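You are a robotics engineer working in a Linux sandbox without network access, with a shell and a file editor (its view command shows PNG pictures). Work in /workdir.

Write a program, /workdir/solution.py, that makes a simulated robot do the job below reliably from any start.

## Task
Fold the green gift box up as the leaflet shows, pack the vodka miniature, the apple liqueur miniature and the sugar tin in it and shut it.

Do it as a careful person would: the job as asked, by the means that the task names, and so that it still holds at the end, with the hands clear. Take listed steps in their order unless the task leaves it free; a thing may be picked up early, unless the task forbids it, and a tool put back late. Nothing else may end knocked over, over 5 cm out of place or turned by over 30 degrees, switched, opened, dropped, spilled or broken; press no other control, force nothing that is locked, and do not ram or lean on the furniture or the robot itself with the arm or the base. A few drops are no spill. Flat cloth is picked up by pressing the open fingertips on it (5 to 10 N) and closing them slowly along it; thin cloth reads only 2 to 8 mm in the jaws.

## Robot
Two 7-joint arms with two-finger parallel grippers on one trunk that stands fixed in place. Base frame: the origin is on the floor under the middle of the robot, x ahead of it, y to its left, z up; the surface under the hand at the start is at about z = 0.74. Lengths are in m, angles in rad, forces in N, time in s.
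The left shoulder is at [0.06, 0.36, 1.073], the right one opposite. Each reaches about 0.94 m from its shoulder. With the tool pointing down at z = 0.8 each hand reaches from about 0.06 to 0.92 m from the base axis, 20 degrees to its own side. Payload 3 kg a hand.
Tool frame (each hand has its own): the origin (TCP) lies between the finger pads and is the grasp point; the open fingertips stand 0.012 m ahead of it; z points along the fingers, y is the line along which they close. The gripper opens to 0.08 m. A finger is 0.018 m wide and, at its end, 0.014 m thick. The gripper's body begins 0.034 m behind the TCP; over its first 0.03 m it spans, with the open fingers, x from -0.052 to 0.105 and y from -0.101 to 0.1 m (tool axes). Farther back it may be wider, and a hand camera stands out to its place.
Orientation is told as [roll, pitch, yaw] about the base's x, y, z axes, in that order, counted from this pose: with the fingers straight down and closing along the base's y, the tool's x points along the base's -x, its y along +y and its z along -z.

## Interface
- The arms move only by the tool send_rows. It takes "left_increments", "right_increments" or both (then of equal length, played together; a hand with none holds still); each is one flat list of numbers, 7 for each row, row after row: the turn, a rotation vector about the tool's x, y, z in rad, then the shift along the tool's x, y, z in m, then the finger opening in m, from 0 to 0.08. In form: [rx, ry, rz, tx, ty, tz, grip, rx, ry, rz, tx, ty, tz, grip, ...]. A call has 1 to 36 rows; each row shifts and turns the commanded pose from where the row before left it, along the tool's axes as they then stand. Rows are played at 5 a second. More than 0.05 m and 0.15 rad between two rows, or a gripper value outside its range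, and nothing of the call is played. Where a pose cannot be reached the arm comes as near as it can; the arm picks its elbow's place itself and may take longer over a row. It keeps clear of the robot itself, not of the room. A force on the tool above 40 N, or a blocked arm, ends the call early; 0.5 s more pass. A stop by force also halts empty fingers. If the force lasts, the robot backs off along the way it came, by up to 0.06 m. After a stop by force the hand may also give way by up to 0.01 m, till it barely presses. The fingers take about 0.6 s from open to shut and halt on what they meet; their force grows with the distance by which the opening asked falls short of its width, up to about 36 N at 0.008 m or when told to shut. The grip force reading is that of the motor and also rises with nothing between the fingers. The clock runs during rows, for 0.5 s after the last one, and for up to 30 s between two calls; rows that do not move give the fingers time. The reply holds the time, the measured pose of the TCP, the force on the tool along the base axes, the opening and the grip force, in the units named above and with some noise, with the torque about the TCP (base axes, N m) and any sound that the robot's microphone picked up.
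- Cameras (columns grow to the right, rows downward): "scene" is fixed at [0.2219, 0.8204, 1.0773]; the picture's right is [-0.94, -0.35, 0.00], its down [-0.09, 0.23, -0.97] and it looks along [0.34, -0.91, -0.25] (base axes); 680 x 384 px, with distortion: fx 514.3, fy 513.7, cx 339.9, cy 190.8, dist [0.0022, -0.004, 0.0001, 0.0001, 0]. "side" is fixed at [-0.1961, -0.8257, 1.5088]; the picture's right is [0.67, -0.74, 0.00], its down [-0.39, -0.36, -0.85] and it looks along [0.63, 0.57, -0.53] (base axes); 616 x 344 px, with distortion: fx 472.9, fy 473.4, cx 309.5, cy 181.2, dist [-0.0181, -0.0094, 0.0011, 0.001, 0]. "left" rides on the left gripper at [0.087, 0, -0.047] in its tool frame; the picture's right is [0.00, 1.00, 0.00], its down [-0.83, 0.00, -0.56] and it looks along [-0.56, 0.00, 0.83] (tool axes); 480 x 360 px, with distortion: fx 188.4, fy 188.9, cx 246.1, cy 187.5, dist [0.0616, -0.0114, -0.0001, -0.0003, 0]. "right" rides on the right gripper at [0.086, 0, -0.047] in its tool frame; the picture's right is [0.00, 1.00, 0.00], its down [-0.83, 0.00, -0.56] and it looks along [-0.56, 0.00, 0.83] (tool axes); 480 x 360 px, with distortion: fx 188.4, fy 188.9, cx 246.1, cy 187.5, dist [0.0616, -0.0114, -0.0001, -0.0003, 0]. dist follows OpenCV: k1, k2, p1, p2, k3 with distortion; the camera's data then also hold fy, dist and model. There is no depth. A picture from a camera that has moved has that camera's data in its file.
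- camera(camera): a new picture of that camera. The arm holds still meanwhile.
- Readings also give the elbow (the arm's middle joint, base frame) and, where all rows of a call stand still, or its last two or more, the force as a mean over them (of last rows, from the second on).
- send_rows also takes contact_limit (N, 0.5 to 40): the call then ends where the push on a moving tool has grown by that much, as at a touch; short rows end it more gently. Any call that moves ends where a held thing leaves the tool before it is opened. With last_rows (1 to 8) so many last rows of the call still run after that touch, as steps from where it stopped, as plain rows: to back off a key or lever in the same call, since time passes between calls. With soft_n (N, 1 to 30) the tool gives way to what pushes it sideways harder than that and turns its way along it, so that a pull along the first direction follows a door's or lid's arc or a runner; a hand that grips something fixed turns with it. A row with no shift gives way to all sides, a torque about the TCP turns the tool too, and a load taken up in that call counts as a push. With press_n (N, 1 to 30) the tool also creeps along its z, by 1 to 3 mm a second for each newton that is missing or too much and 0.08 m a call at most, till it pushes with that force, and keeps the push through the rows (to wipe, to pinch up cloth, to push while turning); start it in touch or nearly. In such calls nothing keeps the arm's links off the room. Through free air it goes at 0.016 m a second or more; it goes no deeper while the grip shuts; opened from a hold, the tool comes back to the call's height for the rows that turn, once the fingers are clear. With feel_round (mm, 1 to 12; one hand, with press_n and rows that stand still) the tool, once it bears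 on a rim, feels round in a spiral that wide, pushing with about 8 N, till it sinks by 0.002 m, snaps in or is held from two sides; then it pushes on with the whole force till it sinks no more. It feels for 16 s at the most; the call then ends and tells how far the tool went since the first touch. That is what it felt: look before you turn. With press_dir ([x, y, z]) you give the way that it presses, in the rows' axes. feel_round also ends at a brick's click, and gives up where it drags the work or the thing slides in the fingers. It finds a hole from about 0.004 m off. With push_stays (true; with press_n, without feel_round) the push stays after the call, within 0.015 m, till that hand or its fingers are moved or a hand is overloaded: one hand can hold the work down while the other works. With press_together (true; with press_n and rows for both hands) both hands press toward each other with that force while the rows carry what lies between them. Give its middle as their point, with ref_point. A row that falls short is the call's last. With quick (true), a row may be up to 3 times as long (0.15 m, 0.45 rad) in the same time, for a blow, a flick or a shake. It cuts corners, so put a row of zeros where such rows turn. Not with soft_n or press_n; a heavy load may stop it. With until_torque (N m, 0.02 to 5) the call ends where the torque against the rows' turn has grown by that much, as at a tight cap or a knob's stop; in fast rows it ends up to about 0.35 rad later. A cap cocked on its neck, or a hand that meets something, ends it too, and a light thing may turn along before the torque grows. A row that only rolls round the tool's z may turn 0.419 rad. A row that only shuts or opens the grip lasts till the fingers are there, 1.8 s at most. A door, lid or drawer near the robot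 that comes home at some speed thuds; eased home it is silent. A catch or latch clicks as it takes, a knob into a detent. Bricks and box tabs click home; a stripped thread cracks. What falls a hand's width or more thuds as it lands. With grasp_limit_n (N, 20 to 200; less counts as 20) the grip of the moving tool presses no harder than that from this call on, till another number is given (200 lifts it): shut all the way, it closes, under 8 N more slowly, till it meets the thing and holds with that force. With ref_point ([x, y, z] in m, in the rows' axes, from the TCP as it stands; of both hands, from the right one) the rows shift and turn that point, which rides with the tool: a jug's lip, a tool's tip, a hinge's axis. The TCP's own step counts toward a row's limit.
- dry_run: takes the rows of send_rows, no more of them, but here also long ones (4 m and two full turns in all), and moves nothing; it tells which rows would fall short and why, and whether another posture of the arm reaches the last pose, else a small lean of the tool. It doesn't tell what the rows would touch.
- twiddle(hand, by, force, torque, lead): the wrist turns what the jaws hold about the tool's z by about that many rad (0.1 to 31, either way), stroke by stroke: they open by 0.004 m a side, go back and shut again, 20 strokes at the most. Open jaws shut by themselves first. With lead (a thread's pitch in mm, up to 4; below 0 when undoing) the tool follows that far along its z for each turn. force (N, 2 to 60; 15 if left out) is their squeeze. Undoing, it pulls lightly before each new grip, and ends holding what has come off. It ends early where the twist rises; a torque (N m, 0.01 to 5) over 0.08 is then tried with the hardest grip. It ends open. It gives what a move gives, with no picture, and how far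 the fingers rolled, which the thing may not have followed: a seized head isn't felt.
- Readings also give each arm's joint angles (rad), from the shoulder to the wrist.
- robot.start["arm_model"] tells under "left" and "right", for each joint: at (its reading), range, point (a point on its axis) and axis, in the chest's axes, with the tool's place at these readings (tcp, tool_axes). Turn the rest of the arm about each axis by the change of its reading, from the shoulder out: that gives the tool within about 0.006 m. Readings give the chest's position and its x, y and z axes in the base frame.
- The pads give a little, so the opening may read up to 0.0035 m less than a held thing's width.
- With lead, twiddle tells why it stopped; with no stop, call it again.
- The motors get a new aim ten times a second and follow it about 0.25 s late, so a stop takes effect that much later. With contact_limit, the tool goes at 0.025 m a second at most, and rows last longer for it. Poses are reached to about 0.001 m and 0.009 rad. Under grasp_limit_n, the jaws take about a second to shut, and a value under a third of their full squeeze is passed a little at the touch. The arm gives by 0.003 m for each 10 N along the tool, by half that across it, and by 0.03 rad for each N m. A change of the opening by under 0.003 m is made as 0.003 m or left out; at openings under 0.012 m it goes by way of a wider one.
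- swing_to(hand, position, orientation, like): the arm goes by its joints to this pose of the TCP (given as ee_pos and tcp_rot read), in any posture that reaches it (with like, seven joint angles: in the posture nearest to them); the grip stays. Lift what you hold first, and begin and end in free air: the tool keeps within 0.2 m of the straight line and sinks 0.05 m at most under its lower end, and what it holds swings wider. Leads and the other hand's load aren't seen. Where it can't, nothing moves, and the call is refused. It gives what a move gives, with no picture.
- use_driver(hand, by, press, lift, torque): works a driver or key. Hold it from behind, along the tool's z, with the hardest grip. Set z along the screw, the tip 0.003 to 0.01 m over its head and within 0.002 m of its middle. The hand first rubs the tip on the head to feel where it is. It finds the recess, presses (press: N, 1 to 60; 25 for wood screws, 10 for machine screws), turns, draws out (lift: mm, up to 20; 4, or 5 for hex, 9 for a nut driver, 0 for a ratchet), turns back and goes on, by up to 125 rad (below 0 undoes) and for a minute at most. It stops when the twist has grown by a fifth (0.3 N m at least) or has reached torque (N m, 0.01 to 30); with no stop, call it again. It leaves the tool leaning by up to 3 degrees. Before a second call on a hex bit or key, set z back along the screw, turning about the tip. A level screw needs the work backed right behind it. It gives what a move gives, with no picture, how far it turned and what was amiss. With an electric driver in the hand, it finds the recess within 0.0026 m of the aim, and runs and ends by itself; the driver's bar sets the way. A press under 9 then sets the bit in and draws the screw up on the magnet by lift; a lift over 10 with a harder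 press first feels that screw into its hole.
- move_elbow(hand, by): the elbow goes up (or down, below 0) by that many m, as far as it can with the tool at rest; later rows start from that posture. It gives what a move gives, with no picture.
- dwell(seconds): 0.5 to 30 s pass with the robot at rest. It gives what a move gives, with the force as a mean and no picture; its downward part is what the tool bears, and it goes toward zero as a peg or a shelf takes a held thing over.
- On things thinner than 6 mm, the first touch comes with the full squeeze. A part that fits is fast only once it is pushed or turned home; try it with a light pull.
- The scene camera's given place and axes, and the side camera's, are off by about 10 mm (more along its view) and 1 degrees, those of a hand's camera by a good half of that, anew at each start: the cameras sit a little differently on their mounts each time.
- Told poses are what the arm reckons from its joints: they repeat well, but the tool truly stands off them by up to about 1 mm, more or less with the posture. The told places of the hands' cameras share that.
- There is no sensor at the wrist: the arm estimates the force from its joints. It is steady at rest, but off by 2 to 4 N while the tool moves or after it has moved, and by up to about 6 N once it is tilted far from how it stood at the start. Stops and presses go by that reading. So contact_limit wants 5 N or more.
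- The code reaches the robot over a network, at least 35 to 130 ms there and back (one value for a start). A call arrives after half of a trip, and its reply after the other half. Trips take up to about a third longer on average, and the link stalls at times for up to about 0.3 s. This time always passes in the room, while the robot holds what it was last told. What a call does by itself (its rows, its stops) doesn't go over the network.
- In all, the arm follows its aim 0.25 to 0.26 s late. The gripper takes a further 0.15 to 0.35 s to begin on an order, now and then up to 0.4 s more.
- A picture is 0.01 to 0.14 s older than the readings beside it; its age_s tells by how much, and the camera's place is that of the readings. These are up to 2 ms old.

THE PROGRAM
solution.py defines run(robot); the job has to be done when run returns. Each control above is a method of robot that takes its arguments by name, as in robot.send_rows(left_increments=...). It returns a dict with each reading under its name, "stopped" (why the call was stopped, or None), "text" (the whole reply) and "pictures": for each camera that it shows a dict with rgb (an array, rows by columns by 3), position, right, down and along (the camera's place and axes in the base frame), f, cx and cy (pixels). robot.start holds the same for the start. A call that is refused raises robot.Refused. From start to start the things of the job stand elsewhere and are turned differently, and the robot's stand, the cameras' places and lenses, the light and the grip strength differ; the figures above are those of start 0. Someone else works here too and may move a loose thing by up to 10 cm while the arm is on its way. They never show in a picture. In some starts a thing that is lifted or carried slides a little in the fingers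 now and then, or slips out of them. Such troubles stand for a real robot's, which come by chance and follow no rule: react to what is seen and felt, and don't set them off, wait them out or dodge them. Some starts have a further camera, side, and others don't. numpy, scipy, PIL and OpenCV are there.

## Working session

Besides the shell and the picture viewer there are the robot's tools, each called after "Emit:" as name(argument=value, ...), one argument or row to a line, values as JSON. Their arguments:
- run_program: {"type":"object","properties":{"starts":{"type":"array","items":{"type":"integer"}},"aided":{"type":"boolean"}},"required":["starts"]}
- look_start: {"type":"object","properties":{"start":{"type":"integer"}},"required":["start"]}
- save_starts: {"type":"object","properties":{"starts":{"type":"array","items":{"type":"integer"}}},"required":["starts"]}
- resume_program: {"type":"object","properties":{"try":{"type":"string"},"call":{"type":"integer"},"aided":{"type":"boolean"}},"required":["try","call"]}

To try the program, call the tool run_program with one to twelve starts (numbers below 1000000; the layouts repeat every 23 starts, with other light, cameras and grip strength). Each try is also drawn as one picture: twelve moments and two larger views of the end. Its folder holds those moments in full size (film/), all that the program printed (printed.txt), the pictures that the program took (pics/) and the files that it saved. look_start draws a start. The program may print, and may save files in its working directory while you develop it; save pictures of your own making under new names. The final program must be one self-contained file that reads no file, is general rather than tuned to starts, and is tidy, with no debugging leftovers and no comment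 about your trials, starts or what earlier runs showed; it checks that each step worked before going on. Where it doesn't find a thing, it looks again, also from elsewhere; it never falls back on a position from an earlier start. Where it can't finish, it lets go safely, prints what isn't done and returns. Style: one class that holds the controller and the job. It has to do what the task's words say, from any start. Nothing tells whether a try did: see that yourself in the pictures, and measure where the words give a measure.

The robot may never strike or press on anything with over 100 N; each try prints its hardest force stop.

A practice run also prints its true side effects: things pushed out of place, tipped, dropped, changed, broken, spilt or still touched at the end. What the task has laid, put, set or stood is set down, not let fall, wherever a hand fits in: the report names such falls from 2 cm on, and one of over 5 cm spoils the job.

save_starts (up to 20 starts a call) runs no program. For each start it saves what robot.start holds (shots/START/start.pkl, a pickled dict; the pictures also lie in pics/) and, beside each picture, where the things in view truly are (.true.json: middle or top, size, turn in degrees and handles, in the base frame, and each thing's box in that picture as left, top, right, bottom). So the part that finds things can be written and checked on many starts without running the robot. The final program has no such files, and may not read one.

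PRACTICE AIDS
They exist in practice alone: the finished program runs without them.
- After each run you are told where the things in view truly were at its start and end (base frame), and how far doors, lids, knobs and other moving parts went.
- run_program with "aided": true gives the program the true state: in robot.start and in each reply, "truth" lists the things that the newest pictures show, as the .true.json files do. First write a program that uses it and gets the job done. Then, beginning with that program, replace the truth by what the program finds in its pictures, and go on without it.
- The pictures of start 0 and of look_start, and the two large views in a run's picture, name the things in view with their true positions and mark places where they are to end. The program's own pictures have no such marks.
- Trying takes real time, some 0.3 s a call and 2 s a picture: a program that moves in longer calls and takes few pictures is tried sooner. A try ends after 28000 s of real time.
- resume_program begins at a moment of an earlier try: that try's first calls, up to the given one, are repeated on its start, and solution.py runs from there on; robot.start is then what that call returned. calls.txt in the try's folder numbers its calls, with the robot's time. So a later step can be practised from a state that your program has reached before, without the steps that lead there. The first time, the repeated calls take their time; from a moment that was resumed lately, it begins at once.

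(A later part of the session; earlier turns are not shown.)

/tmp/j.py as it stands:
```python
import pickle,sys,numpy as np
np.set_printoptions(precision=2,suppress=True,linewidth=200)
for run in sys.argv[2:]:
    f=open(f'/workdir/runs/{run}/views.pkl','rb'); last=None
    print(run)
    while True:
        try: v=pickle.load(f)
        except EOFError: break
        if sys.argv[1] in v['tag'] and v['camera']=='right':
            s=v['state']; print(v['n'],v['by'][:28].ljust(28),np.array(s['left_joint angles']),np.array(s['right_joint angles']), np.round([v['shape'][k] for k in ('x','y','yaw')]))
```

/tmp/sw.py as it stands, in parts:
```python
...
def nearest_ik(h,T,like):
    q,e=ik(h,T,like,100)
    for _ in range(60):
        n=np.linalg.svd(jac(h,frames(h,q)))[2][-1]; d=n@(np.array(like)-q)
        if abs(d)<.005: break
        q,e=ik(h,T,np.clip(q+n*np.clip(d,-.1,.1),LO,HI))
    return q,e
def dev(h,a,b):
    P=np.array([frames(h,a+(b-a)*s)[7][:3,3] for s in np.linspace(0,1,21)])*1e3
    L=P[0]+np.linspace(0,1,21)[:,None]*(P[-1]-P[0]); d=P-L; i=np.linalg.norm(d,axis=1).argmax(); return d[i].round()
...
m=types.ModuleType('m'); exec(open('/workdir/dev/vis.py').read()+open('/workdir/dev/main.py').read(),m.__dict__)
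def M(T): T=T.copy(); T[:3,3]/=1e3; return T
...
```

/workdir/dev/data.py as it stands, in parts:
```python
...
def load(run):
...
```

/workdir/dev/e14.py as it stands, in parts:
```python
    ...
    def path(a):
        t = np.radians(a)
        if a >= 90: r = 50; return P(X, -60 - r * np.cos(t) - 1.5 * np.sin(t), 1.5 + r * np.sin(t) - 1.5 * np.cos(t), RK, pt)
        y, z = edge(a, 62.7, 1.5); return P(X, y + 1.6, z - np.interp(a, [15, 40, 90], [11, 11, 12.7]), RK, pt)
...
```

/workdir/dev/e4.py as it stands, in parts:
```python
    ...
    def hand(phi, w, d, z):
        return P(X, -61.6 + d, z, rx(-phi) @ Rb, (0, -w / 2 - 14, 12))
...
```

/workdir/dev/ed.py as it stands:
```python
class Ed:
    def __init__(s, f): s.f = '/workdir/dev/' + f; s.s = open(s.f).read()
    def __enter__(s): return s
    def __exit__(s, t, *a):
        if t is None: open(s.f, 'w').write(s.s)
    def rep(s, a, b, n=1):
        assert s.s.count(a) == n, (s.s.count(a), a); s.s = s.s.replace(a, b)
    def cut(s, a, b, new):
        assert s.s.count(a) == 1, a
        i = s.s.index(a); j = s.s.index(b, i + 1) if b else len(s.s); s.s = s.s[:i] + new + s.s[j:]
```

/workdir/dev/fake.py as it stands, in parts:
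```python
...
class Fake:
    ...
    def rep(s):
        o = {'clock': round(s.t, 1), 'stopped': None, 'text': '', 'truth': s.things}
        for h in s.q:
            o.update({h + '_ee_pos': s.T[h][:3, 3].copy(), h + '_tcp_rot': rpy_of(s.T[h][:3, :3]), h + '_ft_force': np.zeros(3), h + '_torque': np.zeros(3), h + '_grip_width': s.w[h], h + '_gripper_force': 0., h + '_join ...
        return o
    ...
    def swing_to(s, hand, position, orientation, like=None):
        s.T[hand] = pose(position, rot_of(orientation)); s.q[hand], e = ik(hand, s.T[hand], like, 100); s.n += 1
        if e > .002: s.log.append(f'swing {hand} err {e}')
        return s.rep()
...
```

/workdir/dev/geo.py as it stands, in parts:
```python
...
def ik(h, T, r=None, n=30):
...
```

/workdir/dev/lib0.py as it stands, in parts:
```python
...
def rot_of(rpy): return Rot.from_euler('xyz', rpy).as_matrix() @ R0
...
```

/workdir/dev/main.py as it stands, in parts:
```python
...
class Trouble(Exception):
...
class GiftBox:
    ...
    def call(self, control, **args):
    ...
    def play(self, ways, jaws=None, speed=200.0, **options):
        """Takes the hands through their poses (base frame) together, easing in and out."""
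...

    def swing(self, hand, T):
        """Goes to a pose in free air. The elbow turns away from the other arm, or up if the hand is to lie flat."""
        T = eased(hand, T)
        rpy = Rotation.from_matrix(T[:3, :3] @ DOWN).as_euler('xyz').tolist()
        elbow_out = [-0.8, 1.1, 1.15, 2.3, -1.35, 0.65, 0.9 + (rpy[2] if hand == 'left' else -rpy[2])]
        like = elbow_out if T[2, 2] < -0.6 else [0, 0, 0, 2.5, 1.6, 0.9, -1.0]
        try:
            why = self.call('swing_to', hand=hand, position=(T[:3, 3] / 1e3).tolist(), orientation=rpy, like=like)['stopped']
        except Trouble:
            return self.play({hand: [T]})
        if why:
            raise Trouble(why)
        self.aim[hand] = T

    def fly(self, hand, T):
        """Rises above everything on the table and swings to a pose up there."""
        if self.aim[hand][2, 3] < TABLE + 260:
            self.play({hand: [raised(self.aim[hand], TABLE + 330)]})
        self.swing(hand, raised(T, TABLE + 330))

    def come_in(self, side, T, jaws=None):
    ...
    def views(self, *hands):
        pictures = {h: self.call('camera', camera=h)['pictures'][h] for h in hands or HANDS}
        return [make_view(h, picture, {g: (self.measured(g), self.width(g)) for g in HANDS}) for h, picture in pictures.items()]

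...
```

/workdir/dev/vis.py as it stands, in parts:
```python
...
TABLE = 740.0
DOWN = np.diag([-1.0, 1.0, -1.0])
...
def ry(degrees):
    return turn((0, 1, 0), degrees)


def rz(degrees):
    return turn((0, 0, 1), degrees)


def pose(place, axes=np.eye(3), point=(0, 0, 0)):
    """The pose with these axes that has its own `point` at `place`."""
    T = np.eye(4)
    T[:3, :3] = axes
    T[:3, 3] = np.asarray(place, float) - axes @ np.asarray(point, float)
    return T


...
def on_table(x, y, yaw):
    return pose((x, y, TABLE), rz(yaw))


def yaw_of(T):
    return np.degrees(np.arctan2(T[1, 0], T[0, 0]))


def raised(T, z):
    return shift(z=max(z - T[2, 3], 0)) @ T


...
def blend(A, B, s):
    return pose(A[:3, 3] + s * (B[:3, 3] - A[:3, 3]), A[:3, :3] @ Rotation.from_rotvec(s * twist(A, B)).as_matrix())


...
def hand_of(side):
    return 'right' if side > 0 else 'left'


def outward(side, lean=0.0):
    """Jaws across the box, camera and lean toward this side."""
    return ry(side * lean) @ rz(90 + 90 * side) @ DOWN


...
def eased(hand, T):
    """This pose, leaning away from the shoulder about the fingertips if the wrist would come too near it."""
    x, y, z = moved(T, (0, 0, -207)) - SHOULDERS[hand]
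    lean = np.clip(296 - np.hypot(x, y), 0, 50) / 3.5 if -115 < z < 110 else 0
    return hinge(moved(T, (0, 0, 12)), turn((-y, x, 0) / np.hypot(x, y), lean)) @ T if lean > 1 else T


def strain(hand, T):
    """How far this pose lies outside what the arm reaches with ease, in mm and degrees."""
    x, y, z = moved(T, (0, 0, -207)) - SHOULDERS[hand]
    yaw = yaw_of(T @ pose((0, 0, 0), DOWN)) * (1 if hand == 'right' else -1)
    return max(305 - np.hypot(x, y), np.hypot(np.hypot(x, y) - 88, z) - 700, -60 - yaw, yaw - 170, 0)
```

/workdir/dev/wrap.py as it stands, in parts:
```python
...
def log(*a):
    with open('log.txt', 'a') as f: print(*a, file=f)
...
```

```bash
cd /workdir && cp /tmp/sw.py dev/sw.py && cat > /tmp/sw2.py <<'E'
import sys; sys.path.insert(0,'/workdir/dev')
from sw import *
for like in ([-1.5,0.3,1.4,2.5,1.1,0.8,-1.0],[-1.3,0.3,1.2,2.5,1.1,0.8,-1.0],[-1.3,0.5,1.3,2.5,0.8,0.6,-1.0]):
  print(like)
  for place in ((450,97,-87),(394,228,-87),(520,0,-90),(520,130,-90)):
    B=m.on_table(*place)
    for side in (-1,1):
        h=m.hand_of(side); A=B@m.pose((side*290,-10,170),m.outward(side,18)); ax=m.rz(-side*15)@m.ry(side*60)@m.ALONG
        T=B@m.pose((side*290,70,180),ax)
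        def out(T):
            y=Rot.from_matrix(T[:3,:3]@m.DOWN).as_euler('xyz')[2]; return [-0.8, 1.1, 1.15, 2.3, -1.35, 0.65, 0.9 + (y if h=='left' else -y)]
        a,_=nearest_ik(h,M(A),out(A)); b,e=nearest_ik(h,M(T),like)
        print('  ',place,h,b,dev(h,a,b),round(e*1e3))
E
python3 /tmp/sw2.py
```

```text
[-1.5, 0.3, 1.4, 2.5, 1.1, 0.8, -1.0]
   (450, 97, -87) left [-1.61  0.33  1.22  2.52  1.    0.92 -0.88] [-63. -46. -22.] 0
   (450, 97, -87) right [-1.14  0.49  1.29  2.47  1.25  0.56 -0.86] [-48.  30.  -2.] 0
   (394, 228, -87) left [-1.77  0.33  1.03  2.42  0.73  1.15 -0.9 ] [-56. -64. -35.] 0
   (394, 228, -87) right [-0.82  0.46  1.32  2.47  1.77  0.41 -1.12] [-40.  25.   6.] 0
   (520, 0, -90) left [-1.19  0.54  1.12  2.33  0.99  0.69 -0.73] [-46. -36. -14.] 0
   (520, 0, -90) right [-1.19  0.54  1.12  2.33  0.99  0.69 -0.73] [-46.  36. -14.] 0
   (520, 130, -90) left [-1.32  0.56  0.99  2.21  0.76  0.91 -0.69] [-44. -41. -29.] 0
   (520, 130, -90) right [-0.94  0.62  1.19  2.31  1.21  0.43 -0.78] [-36.  37.   6.] 0
[-1.3, 0.3, 1.2, 2.5, 1.1, 0.8, -1.0]
   (450, 97, -87) left [-1.48  0.25  1.09  2.51  1.07  0.99 -0.91] [-77. -49. -35.] 0
   (450, 97, -87) right [-1.09  0.42  1.23  2.47  1.31  0.63 -0.88] [-55.  27. -12.] 0
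   (394, 228, -87) left [-1.62  0.28  0.88  2.41  0.79  1.2  -0.94] [-67. -73. -47.] 0
   (394, 228, -87) right [-0.78  0.4   1.28  2.47  1.78  0.46 -1.1 ] [-46.  21.  -1.] 0
   (520, 0, -90) left [-1.13  0.49  1.05  2.32  1.05  0.73 -0.77] [-53. -36. -23.] 0
   (520, 0, -90) right [-1.13  0.49  1.05  2.32  1.05  0.73 -0.77] [-53.  36. -23.] 0
   (520, 130, -90) left [-1.25  0.52  0.91  2.2   0.82  0.95 -0.73] [-51. -44. -38.] 0
   (520, 130, -90) right [-0.89  0.56  1.13  2.31  1.27  0.48 -0.81] [-41.  34.  -2.] 0
[-1.3, 0.5, 1.3, 2.5, 0.8, 0.6, -1.0]
   (450, 97, -87) left [-1.69  0.41  1.3   2.53  0.93  0.85 -0.83] [-53. -43. -13.] 0
   (450, 97, -87) right [-1.21  0.62  1.37  2.49  1.12  0.45 -0.79] [-37.  35.  11.] 0
   (394, 228, -87) left [-1.78  0.34  1.04  2.42  0.72  1.15 -0.89] [-55. -63. -34.] 0
   (394, 228, -87) right [-0.85  0.54  1.37  2.46  1.75  0.33 -1.14] [-33.  31.  17.] 0
   (520, 0, -90) left [-1.25  0.6   1.18  2.34  0.91  0.63 -0.69] [-40. -36.  -7.] 0
   (520, 0, -90) right [-1.25  0.6   1.18  2.34  0.91  0.63 -0.69] [-40.  36.  -7.] 0
   (520, 130, -90) left [-1.37  0.6   1.03  2.22  0.71  0.89 -0.66] [-40. -40. -24.] 0
   (520, 130, -90) right [-1.    0.71  1.26  2.33  1.1   0.35 -0.72] [-29.  40.  17.] 0
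```

```bash
cd /workdir/dev && cp main.py main_v6.py && cp vis.py vis_v6.py && python3 - <<'E'
from ed import Ed
with Ed('fake.py') as e:
    e.rep("""        s.T[hand] = pose(position, rot_of(orientation)); s.q[hand], e = ik(hand, s.T[hand], like, 100); s.n += 1
""","""        import sw
        a = s.q[hand]; s.T[hand] = pose(position, rot_of(orientation)); s.q[hand], e = sw.nearest_ik(hand, s.T[hand], like); s.n += 1
        d = sw.dev(hand, a, s.q[hand])
        if np.linalg.norm(d) > 25: s.log.append(f'dev{s.n} {hand[0]} {d.astype(int)}')
        if np.linalg.norm(d) > 25 and os.environ.get('Q'): print(s.n, hand, a, s.q[hand], d)
""")
E
cd ..; Q=1 python3 dev/dry.py 9 11 3 2>&1 | cut -c1-900
```

```text
2 right [ 0.22  0.29  0.08  1.69 -0.02  1.17  0.31] [-1.37  1.1   2.1   2.25 -0.67  1.76  1.07] [ -61.   52. -188.]
3 left [ 0.15 -0.03  0.06  2.29  0.    0.89  0.21] [-1.37  1.1   2.1   2.25 -0.67  1.76  1.07] [ -90.  -69. -191.]
93 left [-1.95  1.2   1.61  2.63 -1.06  1.1  -1.08] [-1.15  0.94  1.3   1.93 -0.7   1.67  0.46] [ -4.  16. -29.]
157 left [-1.37  1.1   2.1   2.25 -0.67  1.76  1.07] [-1.91  1.16  1.95  2.24 -1.02  1.59 -0.64] [ 27. -12.  -0.]
171 right [-0.14  1.07  1.64  1.66 -1.06  1.59  1.6 ] [-1.37  1.1   2.1   2.25 -0.67  1.76  1.07] [ 47. -13.   9.]
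172 left [-1.91  1.16  1.95  2.24 -1.02  1.59 -0.64] [-1.37  1.1   2.1   2.25 -0.67  1.76  1.07] [ 27. -12.  -0.]
173 left [-1.37  1.1   2.1   2.25 -0.67  1.76  1.07] [-1.91  1.16  1.95  2.24 -1.02  1.59 -0.64] [ 27. -12.  -0.]
188 left [-1.91  1.16  1.95  2.24 -1.02  1.59 -0.64] [-1.37  1.1   2.1   2.25 -0.67  1.76  1.07] [ 27. -12.  -0.]
190 left [-1.37  1.1   2.1   2.25 -0.67  1.76  1.07] [-0.88  0.9   1.38  1.47 -0.88  1.48  0.55] [ 10. -32. -10.]
214 right [-1.53  1.27  1.94  2.65 -1.    1.18 -0.39] [ 0.07  0.06  0.07  2.59  1.69  0.9  -1.  ] [-207.   60. -134.]
226 right [ 0.08 -0.11  0.08  2.73  1.7   0.9  -0.96] [-1.53  1.27  1.94  2.65 -1.    1.18 -0.39] [-211.   43. -147.]
234 left [-1.95  1.2   1.61  2.63 -1.06  1.1  -1.08] [-0.2   0.22 -0.18  2.35  1.17  1.25 -0.99] [-176.  -63. -134.]
243 left [-0.22  0.08 -0.21  2.48  1.11  1.26 -0.98] [-1.95  1.2   1.61  2.63 -1.06  1.1  -1.08] [-181.  -53. -139.]
The box is folded, packed and shut.
9 calls 286 t 599 [438. 102. -93.]    dev2 r [ -61   52 -188] dev3 l [ -90  -69 -191] pry_front[0, 11, 40] dev93 l [ -4  16 -29] dev157 l [ 27 -12   0] dev171 r [ 47 -13   9] dev172 l [ 27 -12   0] dev173 l [ 27 -12   0] dev188 l [ 27 -12   0] dev190 l [ 10 -32 -10] dev214 r [-207   60 -134] dev226 r [-211   43 -147] dev234 l [-176  -63 -134] dev243 l [-181  -53 -139]
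2 right [ 0.54 -0.1   0.07  2.19  0.01  1.05  0.61] [-1.37  1.1   2.1   2.25 -0.67  1.76  1.07] [ -78.   31. -202.]
3 left [-0.1  -0.35 -0.04  2.45 -0.01  1.04 -0.12] [-1.37  1.1   2.1   2.25 -0.67  1.76  1.07] [ -63.  -62. -211.]
101 left [-2.26  1.26  1.64  2.65 -1.04  1.24 -1.34] [-1.42  0.86  1.33  2.06 -0.75  1.66  0.29] [-12.  10. -30.]
165 left [-1.37  1.1   2.1   2.25 -0.67  1.76  1.07] [-1.98  1.11  1.87  2.1  -1.03  1.57 -0.86] [ 47. -21.   2.]
179 right [ 0.23  1.02  1.46  1.38 -1.01  1.58  1.63] [-1.37  1.1   2.1   2.25 -0.67  1.76  1.07] [ 75. -10.   6.]
180 left [-1.98  1.11  1.87  2.1  -1.03  1.57 -0.86] [-1.37  1.1   2.1   2.25 -0.67  1.76  1.07] [ 47. -21.   2.]
181 left [-1.37  1.1   2.1   2.25 -0.67  1.76  1.07] [-1.98  1.11  1.87  2.1  -1.03  1.57 -0.86] [ 47. -21.   2.]
195 right [-0.18  0.87  1.58  1.8  -0.88  1.43  1.63] [-1.37  1.1   2.1   2.25 -0.67  1.76  1.07] [43. -2. -6.]
196 left [-1.98  1.11  1.87  2.1  -1.03  1.57 -0.86] [-1.37  1.1   2.1   2.25 -0.67  1.76  1.07] [ 47. -21.   2.]
222 right [-1.26  1.16  1.94  2.66 -1.02  1.06 -0.11] [ 0.22  0.03  0.22  2.63  2.    0.76 -1.06] [-197.   24. -128.]
234 right [ 0.27 -0.14  0.25  2.75  2.05  0.74 -1.01] [-1.26  1.16  1.94  2.66 -1.03  1.06 -0.11] [-202.    8. -137.]
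242 left [-2.26  1.26  1.64  2.65 -1.04  1.24 -1.34] [-0.34  0.25 -0.3   2.31  0.99  1.4  -1.06] [-166. -104. -130.]
251 left [-0.36  0.12 -0.34  2.42  0.92  1.42 -1.06] [-2.26  1.26  1.64  2.65 -1.04  1.24 -1.34] [-171.  -95. -135.]
The box is folded, packed and shut.
11 calls 294 t 619 [390. 202. -93.]    dev2 r [ -78   31 -202] dev3 l [ -63  -62 -211] pry_front {'right stand': 125} pry_front {'right stand': 126} overbend_front {'right stand': 121} hold_front {'left shoulder': 293} hover {'left shoulder': 294} overbend_front_ear {'left shoulder': 295} dev101 l [-12  10 -30] dev165 l [ 47 -21   2] dev179 r [ 75 -10   6] dev180 l [ 47 -21   2] dev181 l [ 47 -21   2] dev195 r [43 -2 -6] dev196 l [ 47 -21   2] dev222 r [-197   24 -128] dev234 r [-202    8 -137] dev242 l [-166 -104 -130] dev251 l [-171  -95 -135]
1 left [ 0.47  0.16  0.12  1.87 -0.02  1.11  0.59] [-1.37  1.1   2.1   2.25 -0.67  1.76  1.07] [ -64.  -30. -189.]
2 right [-0.18 -0.67  0.04  2.82  0.03  0.99 -0.17] [-1.37  1.1   2.1   2.25 -0.67  1.76  1.07] [ -70.   27. -197.]
7 right [-1.37  1.1   2.1   2.25 -0.67  1.76  1.07] [-1.92  1.15  1.94  2.23 -1.02  1.58 -0.66] [29. 13. -0.]
21 right [-1.92  1.15  1.94  2.23 -1.02  1.58 -0.66] [-1.37  1.1   2.1   2.25 -0.67  1.76  1.07] [29. 13. -0.]
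118 left [-1.95  1.21  1.63  2.75 -1.12  1.04 -0.85] [-1.2   0.97  1.37  2.03 -0.67  1.62  0.63] [ -1.  18. -26.]
209 right [-0.23  1.35  1.86  1.79 -1.28  1.8   1.57] [-1.37  1.1   2.1   2.25 -0.67  1.76  1.07] [ 40. -20.  22.]
252 right [-1.57  1.26  1.89  2.56 -0.95  1.23 -0.65] [ 0.    0.17  0.    2.44  1.46  1.02 -0.95] [-188.   73. -138.]
264 right [-0.01  0.01  0.01  2.58  1.45  1.02 -0.93] [-1.57  1.26  1.89  2.56 -0.95  1.23 -0.65] [-193.   59. -149.]
272 left [-1.95  1.21  1.63  2.75 -1.12  1.04 -0.85] [-0.15  0.11 -0.15  2.52  1.31  1.13 -0.99] [-195.  -55. -130.]
281 left [-0.17 -0.05 -0.16  2.65  1.26  1.13 -0.97] [-1.95  1.21  1.63  2.75 -1.12  1.04 -0.85] [-200.  -41. -135.]
The box is folded, packed and shut.
3 calls 324 t 665 [446.  58. -87.]    dev1 l [ -64  -30 -189] dev2 r [ -70   27 -197] sugar tin leaning=True fault 0 tilt 0 dev7 r [29 13  0] dev21 r [29 13  0] pry_front[0, 11, 40] overbend_front_ear {'left shoulder': 295} dev118 l [ -1  18 -26] vodka miniature leaning=True fault 0 tilt 20 dev209 r [ 40 -20  22] dev252 r [-188   73 -138] dev264 r [-193   59 -149] dev272 l [-195  -55 -130] dev281 l [-200  -41 -135]
```

```bash
cd /workdir && python3 /tmp/j.py find 074_start101 074_start103 074_start100 2>&1 | head -30; cat > /tmp/j2.py <<'E'
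import pickle,sys,numpy as np
np.set_printoptions(precision=2,suppress=True,linewidth=200)
for run in sys.argv[1:]:
    f=open(f'/workdir/runs/{run}/views.pkl','rb')
    for i in range(6):
        v=pickle.load(f)
        if v['camera']=='right': s=v['state']; print(run,v['n'],np.array(s['left_joint angles']),np.array(s['right_joint angles']))
E
python3 /tmp/j2.py 074_start101 074_start103 074_start100; head -8 runs/074_start101/calls.txt; grep -c -i refus runs/074_start10*/calls.txt; for r in 100 101 102 104 105 106 107; do grep -h "overbend_wing/come_in/swing" runs/074_start$r/log.txt | awk '{print substr($1,2)}' | while read n; do awk -v n=$n '$1==n-1{a=$2} $1==n{printf "%s:%.1f ", $3, $2-a}' runs/074_start$r/calls.txt; done; echo; done
```

```text
074_start101
Traceback (most recent call last):
  File "/tmp/j.py", line 10, in <module>
    s=v['state']; print(v['n'],v['by'][:28].ljust(28),np.array(s['left_joint angles']),np.array(s['right_joint angles']), np.round([v['shape'][k] for k in ('x','y','yaw')]))
                                                                                                                                    ~~~~~~~~~~^^^
KeyError: 'x'
074_start101 5 [-1.68  0.74  2.21  2.29 -0.41  1.55  0.79] [-1.68  0.74  2.21  2.29 -0.41  1.56  0.79]
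074_start101 9 [-1.26  1.1   2.01  2.31 -0.94  1.55  1.14] [-1.26  1.11  2.01  2.3  -0.94  1.56  1.14]
074_start101 12 [-1.59  1.23  1.67  2.76 -1.35  1.29  1.15] [-0.72  1.03  1.5   2.38 -1.22  1.15  1.57]
074_start103 5 [-1.68  0.74  2.21  2.29 -0.41  1.55  0.79] [-1.68  0.74  2.21  2.29 -0.41  1.55  0.79]
074_start103 9 [-1.27  1.1   2.01  2.31 -0.94  1.54  1.13] [-1.27  1.09  2.01  2.31 -0.94  1.54  1.13]
074_start103 12 [-1.92  0.77  1.84  2.88 -1.08  0.87  0.89] [-0.58  0.97  1.46  2.34 -1.18  1.1   1.63]
074_start100 5 [-1.68  0.74  2.21  2.29 -0.41  1.55  0.79] [-1.68  0.74  2.21  2.29 -0.41  1.55  0.79]
074_start100 9 [-1.27  1.1   2.01  2.31 -0.94  1.54  1.14] [-1.27  1.1   2.01  2.31 -0.94  1.55  1.14]
074_start100 12 [-1.32  1.14  1.61  2.62 -1.31  1.22  1.26] [-0.92  1.04  1.53  2.44 -1.24  1.15  1.44]
1 4.2 s swing_to
2 6.6 s send_rows
3 10.8 s swing_to
4 10.8 s camera
5 10.9 s camera
6 12.4 s swing_to
7 14.0 s swing_to
8 14.1 s camera
runs/074_start100/calls.txt:0
runs/074_start101/calls.txt:0
runs/074_start102/calls.txt:0
runs/074_start103/calls.txt:0
runs/074_start104/calls.txt:0
runs/074_start105/calls.txt:0
runs/074_start106/calls.txt:0
runs/074_start107/calls.txt:0
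s:4.3 s:5.0 
s:4.4 s:2.7 s:5.7 
s:4.9 s:4.4 
s:4.0 s:4.7 
s:3.5 s:4.8 
s:4.2 s:4.6 
s:4.2 s:4.6 
```

```bash
cd /workdir/dev && python3 - <<'E'
from ed import Ed
with Ed('main.py') as e:
    e.cut("    def swing(self, hand, T):", "    def fly(self", '''    def swing(self, hand, T):
        """Goes to a pose in free air. The elbow turns away from the other arm, or up if the hand is to lie flat.
        A large change of posture is made in stages, so that the hand keeps to the straight line."""
        start, joints = self.aim[hand], np.array(self.state[hand + '_joint angles'])
        elbow_out = (-0.8, 1.1, 1.15, 2.3, -1.35, 0.65, 0.9 - np.radians(inward_yaw(hand, T)))
        change = (elbow_out if T[2, 2] < -0.6 else (-1.5, 0.3, 1.4, 2.5, 1.1, 0.8, -1.0)) - joints
        stages = int(abs(change[4])) + 1
        for share in np.arange(1, stages + 1) / stages:
            via = eased(hand, blend(start, T, share))
            rpy = Rotation.from_matrix(via[:3, :3] @ DOWN).as_euler('xyz')
            try:
                reply = self.call('swing_to', hand=hand, position=(via[:3, 3] / 1e3).tolist(), orientation=rpy.tolist(),
                                  like=(joints + share * change).tolist())
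            except Trouble:
                return self.play({hand: [T]})
            if reply['stopped']:
                raise Trouble(reply['stopped'])
            self.aim[hand] = via

''')
    e.rep("""        if self.aim[hand][2, 3] < TABLE + 260:
            self.play({hand: [raised(self.aim[hand], TABLE + 330)]})""","""        if self.aim[hand][2, 3] < TABLE + 320:
            self.play({hand: [raised(self.aim[hand], TABLE + 330)]})""")
with Ed('vis.py') as e:
    e.rep("""def strain(hand, T):""","""def inward_yaw(hand, T):
    return yaw_of(T @ pose((0, 0, 0), DOWN)) * (1 if hand == 'right' else -1)


def strain(hand, T):""")
    e.rep("""    yaw = yaw_of(T @ pose((0, 0, 0), DOWN)) * (1 if hand == 'right' else -1)
    return max(305""","""    yaw = inward_yaw(hand, T)
    return max(305""")
E
cat ed.py; grep -n "def fly" -B3 -A6 main.py; cd ..; Q=1 python3 dev/dry.py 9 11 3 2>&1 | cut -c1-900 | grep -v "^[0-9]* \(left\|right\) \[.*\] \[.*\] \[ *-\?[0-9]*\. *-\?[0-9]*\. *-\?[0-9]*\.\]$"
```

```text
class Ed:
    def __init__(s, f): s.f = '/workdir/dev/' + f; s.s = open(s.f).read()
    def __enter__(s): return s
    def __exit__(s, t, *a):
        if t is None: open(s.f, 'w').write(s.s)
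    def rep(s, a, b, n=1):
        assert s.s.count(a) == n, (s.s.count(a), a); s.s = s.s.replace(a, b)
    def cut(s, a, b, new):
        assert s.s.count(a) == 1, a
        i = s.s.index(a); j = s.s.index(b, i + 1) if b else len(s.s); s.s = s.s[:i] + new + s.s[j:]
147-                raise Trouble(reply['stopped'])
148-            self.aim[hand] = via
149-
150:    def fly(self, hand, T):
151-        """Rises above everything on the table and swings to a pose up there."""
152-        if self.aim[hand][2, 3] < TABLE + 320:
153-            self.play({hand: [raised(self.aim[hand], TABLE + 330)]})
154-        self.swing(hand, raised(T, TABLE + 330))
155-
156-    def come_in(self, side, T, jaws=None):
The box is folded, packed and shut.
9 calls 297 t 602 [438. 102. -93.]    dev3 r [ -52   45 -151] dev6 l [ -62  -40 -177] pry_front[0, 11, 40] dev96 l [ -4  16 -29] dev160 l [ 27 -12   0] dev174 r [ 47 -13   9] dev175 l [ 27 -12   0] dev176 l [ 27 -12   0] dev191 l [ 27 -12   0] dev193 l [ 10 -32 -10]
The box is folded, packed and shut.
11 calls 305 t 619 [390. 202. -93.]    dev3 r [ -65   30 -177] dev5 l [ -61  -42 -188] pry_front {'right stand': 125} pry_front {'right stand': 126} overbend_front {'right stand': 121} hold_front {'left shoulder': 293} hover {'left shoulder': 294} overbend_front_ear {'left shoulder': 295} dev103 l [-12  10 -30] dev167 l [ 47 -21   2] dev181 r [ 75 -10   6] dev182 l [ 47 -21   2] dev183 l [ 47 -21   2] dev197 r [43 -2 -6] dev198 l [ 47 -21   2] dev226 r [-26 -13 -33]
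The box is folded, packed and shut.
3 calls 335 t 667 [446.  58. -87.]    dev2 l [ -58  -35 -160] dev5 r [ -61   25 -190] sugar tin leaning=True fault 0 tilt 0 dev10 r [29 13  0] dev24 r [29 13  0] pry_front[0, 11, 40] overbend_front_ear {'left shoulder': 295} dev121 l [ -1  18 -26] vodka miniature leaning=True fault 0 tilt 20 dev212 r [ 40 -20  22]
```

```bash
cd /workdir && cat runs/074_start103/printed.txt | cut -c1-150; awk '{n=substr($1,2)+0} n>=150 && n<=215' runs/074_start103/log.txt | grep -v come_in | cut -c1-330
```

```text
Could not raise the back and close the right side: a pose was out of reach
  (call 184)
Could not raise the back and close the right side: the tabs of the right side did not click home
  (call 251)
Could not raise the back and close the right side: a pose was out of reach
  (call 280)
Could not raise the back and close the right side: the tabs of the right side did not click home
  (call 348)
Could not raise the back and close the right side: the tabs of the right side did not click home
  (call 417)
Could not raise the back and close the right side: the tabs of the right side did not click home
  (call 486)
GAVE UP raise the back and close the right side
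ended at step 5, call 490, t=1058.6
#150 close_right_side/raise_back l [-106   80  105] w=29.9 F=[ 0  1 -1] r [ 70 -62  52] w=2.9 F=[-1  0 -1] 
#152 LOOK close_right_side/raise_back/look 0.83 0.4s d=[1.  0.2 0.1] B=25.1+0.0 ro=24.8-3.2 rt=7.0+7.4 ri=6.0-5.0
#153 close_right_side/raise_back l [-103   76   54] w=29.9 F=[ 2 -1  2] r [ 69 -62  52] w=2.9 F=[ 0  0 -2] 
#154 close_right_side/raise_back/pinch l [-103   76   54] w=2.9 F=[ 2 -1  2] r [ 69 -62  52] w=2.9 F=[-1 -1 -3] 
#155 close_right_side/raise_back l [-117   27   40] w=2.9 F=[-1  4  6] r [ 70 -62  52] w=2.9 F=[-1  0 -2] 
#156 raise_back/leave_front/let_go l [-118   26   40] w=2.9 F=[-1  3  8] r [ 70 -62  52] w=29.9 F=[-1  1 -2] 
#157 close_right_side/raise_back/leave_front l [-118   25   40] w=2.9 F=[0 2 6] r [225 -10 169] w=79.8 F=[-2  0  1] 
#159 LOOK close_right_side/raise_back/look 0.85 0.5s d=[0.9 0.2 0. ] B=84.4+0.4 ri=6.0-5.7
#160 close_right_side/raise_back l [-117   22   36] w=2.9 F=[0 4 7] r [225  -9 169] w=79.8 F=[-2  0  0] 
#162 LOOK close_right_side/raise_back/look 0.84 0.5s d=[0.4 0.  0.1] B=90.7+0.4 rt=7.0+6.5 ri=6.0-6.0
#166 close_right_side/roll_side l [-118   22   36] w=2.9 F=[-1  2  4] r [93  0 76] w=43.9 F=[-1  1  2] 
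#167 close_right_side/roll_side l [-117   22   36] w=2.9 F=[1 1 4] r [95  0 45] w=26.0 F=[-2 -1  3] 
#168 close_right_side/roll_side/latch_side l [-117   22   36] w=2.9 F=[2 1 5] r [94  0 38] w=30.4 F=[-3  1  2] 
#169 close_right_side/roll_side/latch_side l [-118   22   36] w=2.9 F=[-1  0  2] r [95  0 38] w=19.0 F=[ 4 -1  9] 
#170 close_right_side/roll_side/latch_side l [-118   22   35] w=2.9 F=[-2  2  3] r [99  0 38] w=9.1 F=[-1 -1  3] 
#171 close_right_side/roll_side/latch_side l [-118   22   35] w=2.9 F=[-2  1  2] r [98  0 38] w=12.7 F=[ 3 -1  2]  heard: click, click
#172 roll_side/latch_side/let_go l [-117   22   35] w=2.9 F=[1 1 2] r [98  0 37] w=39.8 F=[-2  0 -1] 
#173 roll_side/latch_side/let_go l [-117   22   35] w=2.9 F=[1 1 2] r [ 99   0 102] w=39.8 F=[ 0  0 -1] 
#174 close_right_side/roll_side/latch_side l [-117   22   35] w=2.9 F=[1 1 1] r [159   0 142] w=39.8 F=[-2 -1 -2] 
#175 close_right_side l [-107   19   35] w=2.9 F=[0 2 5] r [159   0 142] w=39.8 F=[-2 -1 -2] 
#176 close_right_side/let_go l [-107   18   35] w=20.0 F=[0 1 1] r [159   0 142] w=39.8 F=[-2 -1 -2] 
#177 close_right_side l [-131    8   99] w=20.0 F=[-1  0  0] r [158   0 142] w=39.8 F=[-1  1  0]  left hand out of reach, approached as far as the arm can: row 7 (row 7: the arm would meet the robot's body; short by 0.011 m and 0.087 rad)[[-1.65, 0.44, 1.38, 2.82, -1.61, 0.32, 1.12], [-0.39, 0.78, 1.29, 2.24, -0.99, 0.93, 1.57]]
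#178 close_right_side l [-131    8   99] w=20.0 F=[-1  0  0] r [158   0 142] w=39.8 F=[-1  1  0]  left hand out of reach, approached as far as the arm can: row 1 (row 1: the arm would meet the robot's body; short by 0.019 m and 0.157 rad)[[-1.65, 0.44, 1.38, 2.82, -1.61, 0.32, 1.12], [-0.39, 0.78, 1.29, 2.24, -0.99, 0.93, 1.57]]
#179 close_right_side l [-131    8   99] w=20.0 F=[-1  0  0] r [158   0 142] w=39.8 F=[-1  1  0]  left hand out of reach, approached as far as the arm can: row 1 (row 1: the arm would meet the robot's body; short by 0.019 m and 0.157 rad)[[-1.65, 0.44, 1.38, 2.82, -1.61, 0.32, 1.12], [-0.39, 0.78, 1.29, 2.24, -0.99, 0.93, 1.57]]
#180 close_right_side l [-131    8   99] w=20.0 F=[-1  0  0] r [158   0 142] w=39.8 F=[-1  1  0]  left hand out of reach, approached as far as the arm can: row 1 (row 1: the arm would meet the robot's body; short by 0.019 m and 0.157 rad)[[-1.65, 0.44, 1.38, 2.82, -1.61, 0.32, 1.12], [-0.39, 0.78, 1.29, 2.24, -0.99, 0.93, 1.57]]
#181 close_right_side l [-131    8   99] w=20.0 F=[-1  0  0] r [158   0 142] w=39.8 F=[-1  1  0]  left hand out of reach, approached as far as the arm can: row 1 (row 1: the arm would meet the robot's body; short by 0.018 m and 0.157 rad)[[-1.65, 0.44, 1.38, 2.82, -1.61, 0.32, 1.12], [-0.39, 0.78, 1.29, 2.24, -0.99, 0.93, 1.57]]
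#182 close_right_side l [-131    8   99] w=20.0 F=[-1  0  0] r [158   0 142] w=39.8 F=[-1  1  0]  left hand out of reach, approached as far as the arm can: row 1 (row 1: the arm would meet the robot's body; short by 0.019 m and 0.157 rad)[[-1.65, 0.44, 1.38, 2.82, -1.61, 0.32, 1.12], [-0.39, 0.78, 1.29, 2.24, -0.99, 0.93, 1.57]]
#183 close_right_side l [-131    8   99] w=20.0 F=[-1  0  0] r [158   0 142] w=39.8 F=[-1  1  0]  left hand out of reach, approached as far as the arm can: row 1 (row 1: the arm would meet the robot's body; short by 0.018 m and 0.157 rad)[[-1.65, 0.44, 1.38, 2.82, -1.61, 0.32, 1.12], [-0.39, 0.78, 1.29, 2.24, -0.99, 0.93, 1.57]]
#184 close_right_side l [-131    8   99] w=20.0 F=[-1  0  0] r [158   0 142] w=39.8 F=[-1  1  0]  left hand out of reach, approached as far as the arm can: row 1 (row 1: the arm would meet the robot's body; short by 0.018 m and 0.157 rad)[[-1.65, 0.44, 1.38, 2.82, -1.61, 0.32, 1.12], [-0.39, 0.78, 1.29, 2.24, -0.99, 0.93, 1.57]]
#185 back_off/back_off l [-131    8   99] w=20.0 F=[-1  0  0] r [158   0 202] w=39.8 F=[-1  0 -1] 
#186 back_off/back_off l [-132   -6  158] w=20.0 F=[ 1  0 -1] r [158   0 202] w=39.8 F=[-1  1  0] 
#194 LOOK close_right_side/watch/look 0.90 3.3s d=[0.8 0.7 0.2] lbe=80.1-14.6 ro=89.6+1.4 rt=80.4+8.6 ri=98.8-7.2
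#195 close_right_side/hold_front l [-225   -8  170] w=80.1 F=[ 1  1 -1] r [225 -61 160] w=79.8 F=[-2  1 -1] 
#196 close_right_side/hold_front/hover l [-224   -8  170] w=80.1 F=[ 1  1 -1] r [ 70 -62 125] w=39.8 F=[ 0 -1  1] 
#198 LOOK hold_front/hover/look 0.89 0.1s d=[0.7 1.1 0.1] rt=80.4+9.6 ri=98.8-7.7
#199 close_right_side/hold_front l [-224   -9  170] w=80.1 F=[ 1  1 -2] r [ 70 -61  51] w=39.8 F=[-2  0 -1] 
#200 close_right_side/hold_front/pinch l [-224   -9  170] w=80.1 F=[ 1  1 -2] r [ 70 -61  52] w=2.9 F=[-2  1 -1] 
#202 LOOK close_right_side/look 0.87 0.1s d=[0.6 1.1 0.1] rt=80.4+9.3 ri=98.8-7.6
#206 close_right_side/raise_back l [-118   23   37] w=30.4 F=[2 0 0] r [ 70 -62  51] w=2.9 F=[0 0 2] 
#207 close_right_side/raise_back/pinch l [-117   23   37] w=2.9 F=[ 3 -1  0] r [ 70 -62  51] w=2.9 F=[-2  1  2] 
#208 close_right_side/raise_back l [-117   25   39] w=2.9 F=[ 1 -1  3] r [ 70 -62  52] w=2.9 F=[-3 -1  2] 
#209 raise_back/leave_front/let_go l [-117   25   39] w=2.9 F=[2 1 3] r [ 70 -62  51] w=29.9 F=[-1 -1  1] 
#210 close_right_side/raise_back/leave_front l [-117   25   40] w=2.9 F=[0 0 2] r [225 -10 169] w=80.1 F=[-2 -1  0] 
#212 LOOK close_right_side/raise_back/look 0.80 0.5s d=[2.  3.9 0.4] B=85.6-3.1 lfe=82.1+4.1 rt=80.5+10.3
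#213 close_right_side/raise_back l [-118   21   37] w=2.9 F=[-1  3 10] r [228 -11 169] w=80.1 F=[-1  0 -1] 
#215 LOOK close_right_side/raise_back/look 0.61 0.5s d=[0.5 3.6 0.1] B=89.8-0.6 lfe=80.6+5.0 rt=80.5+11.1
```

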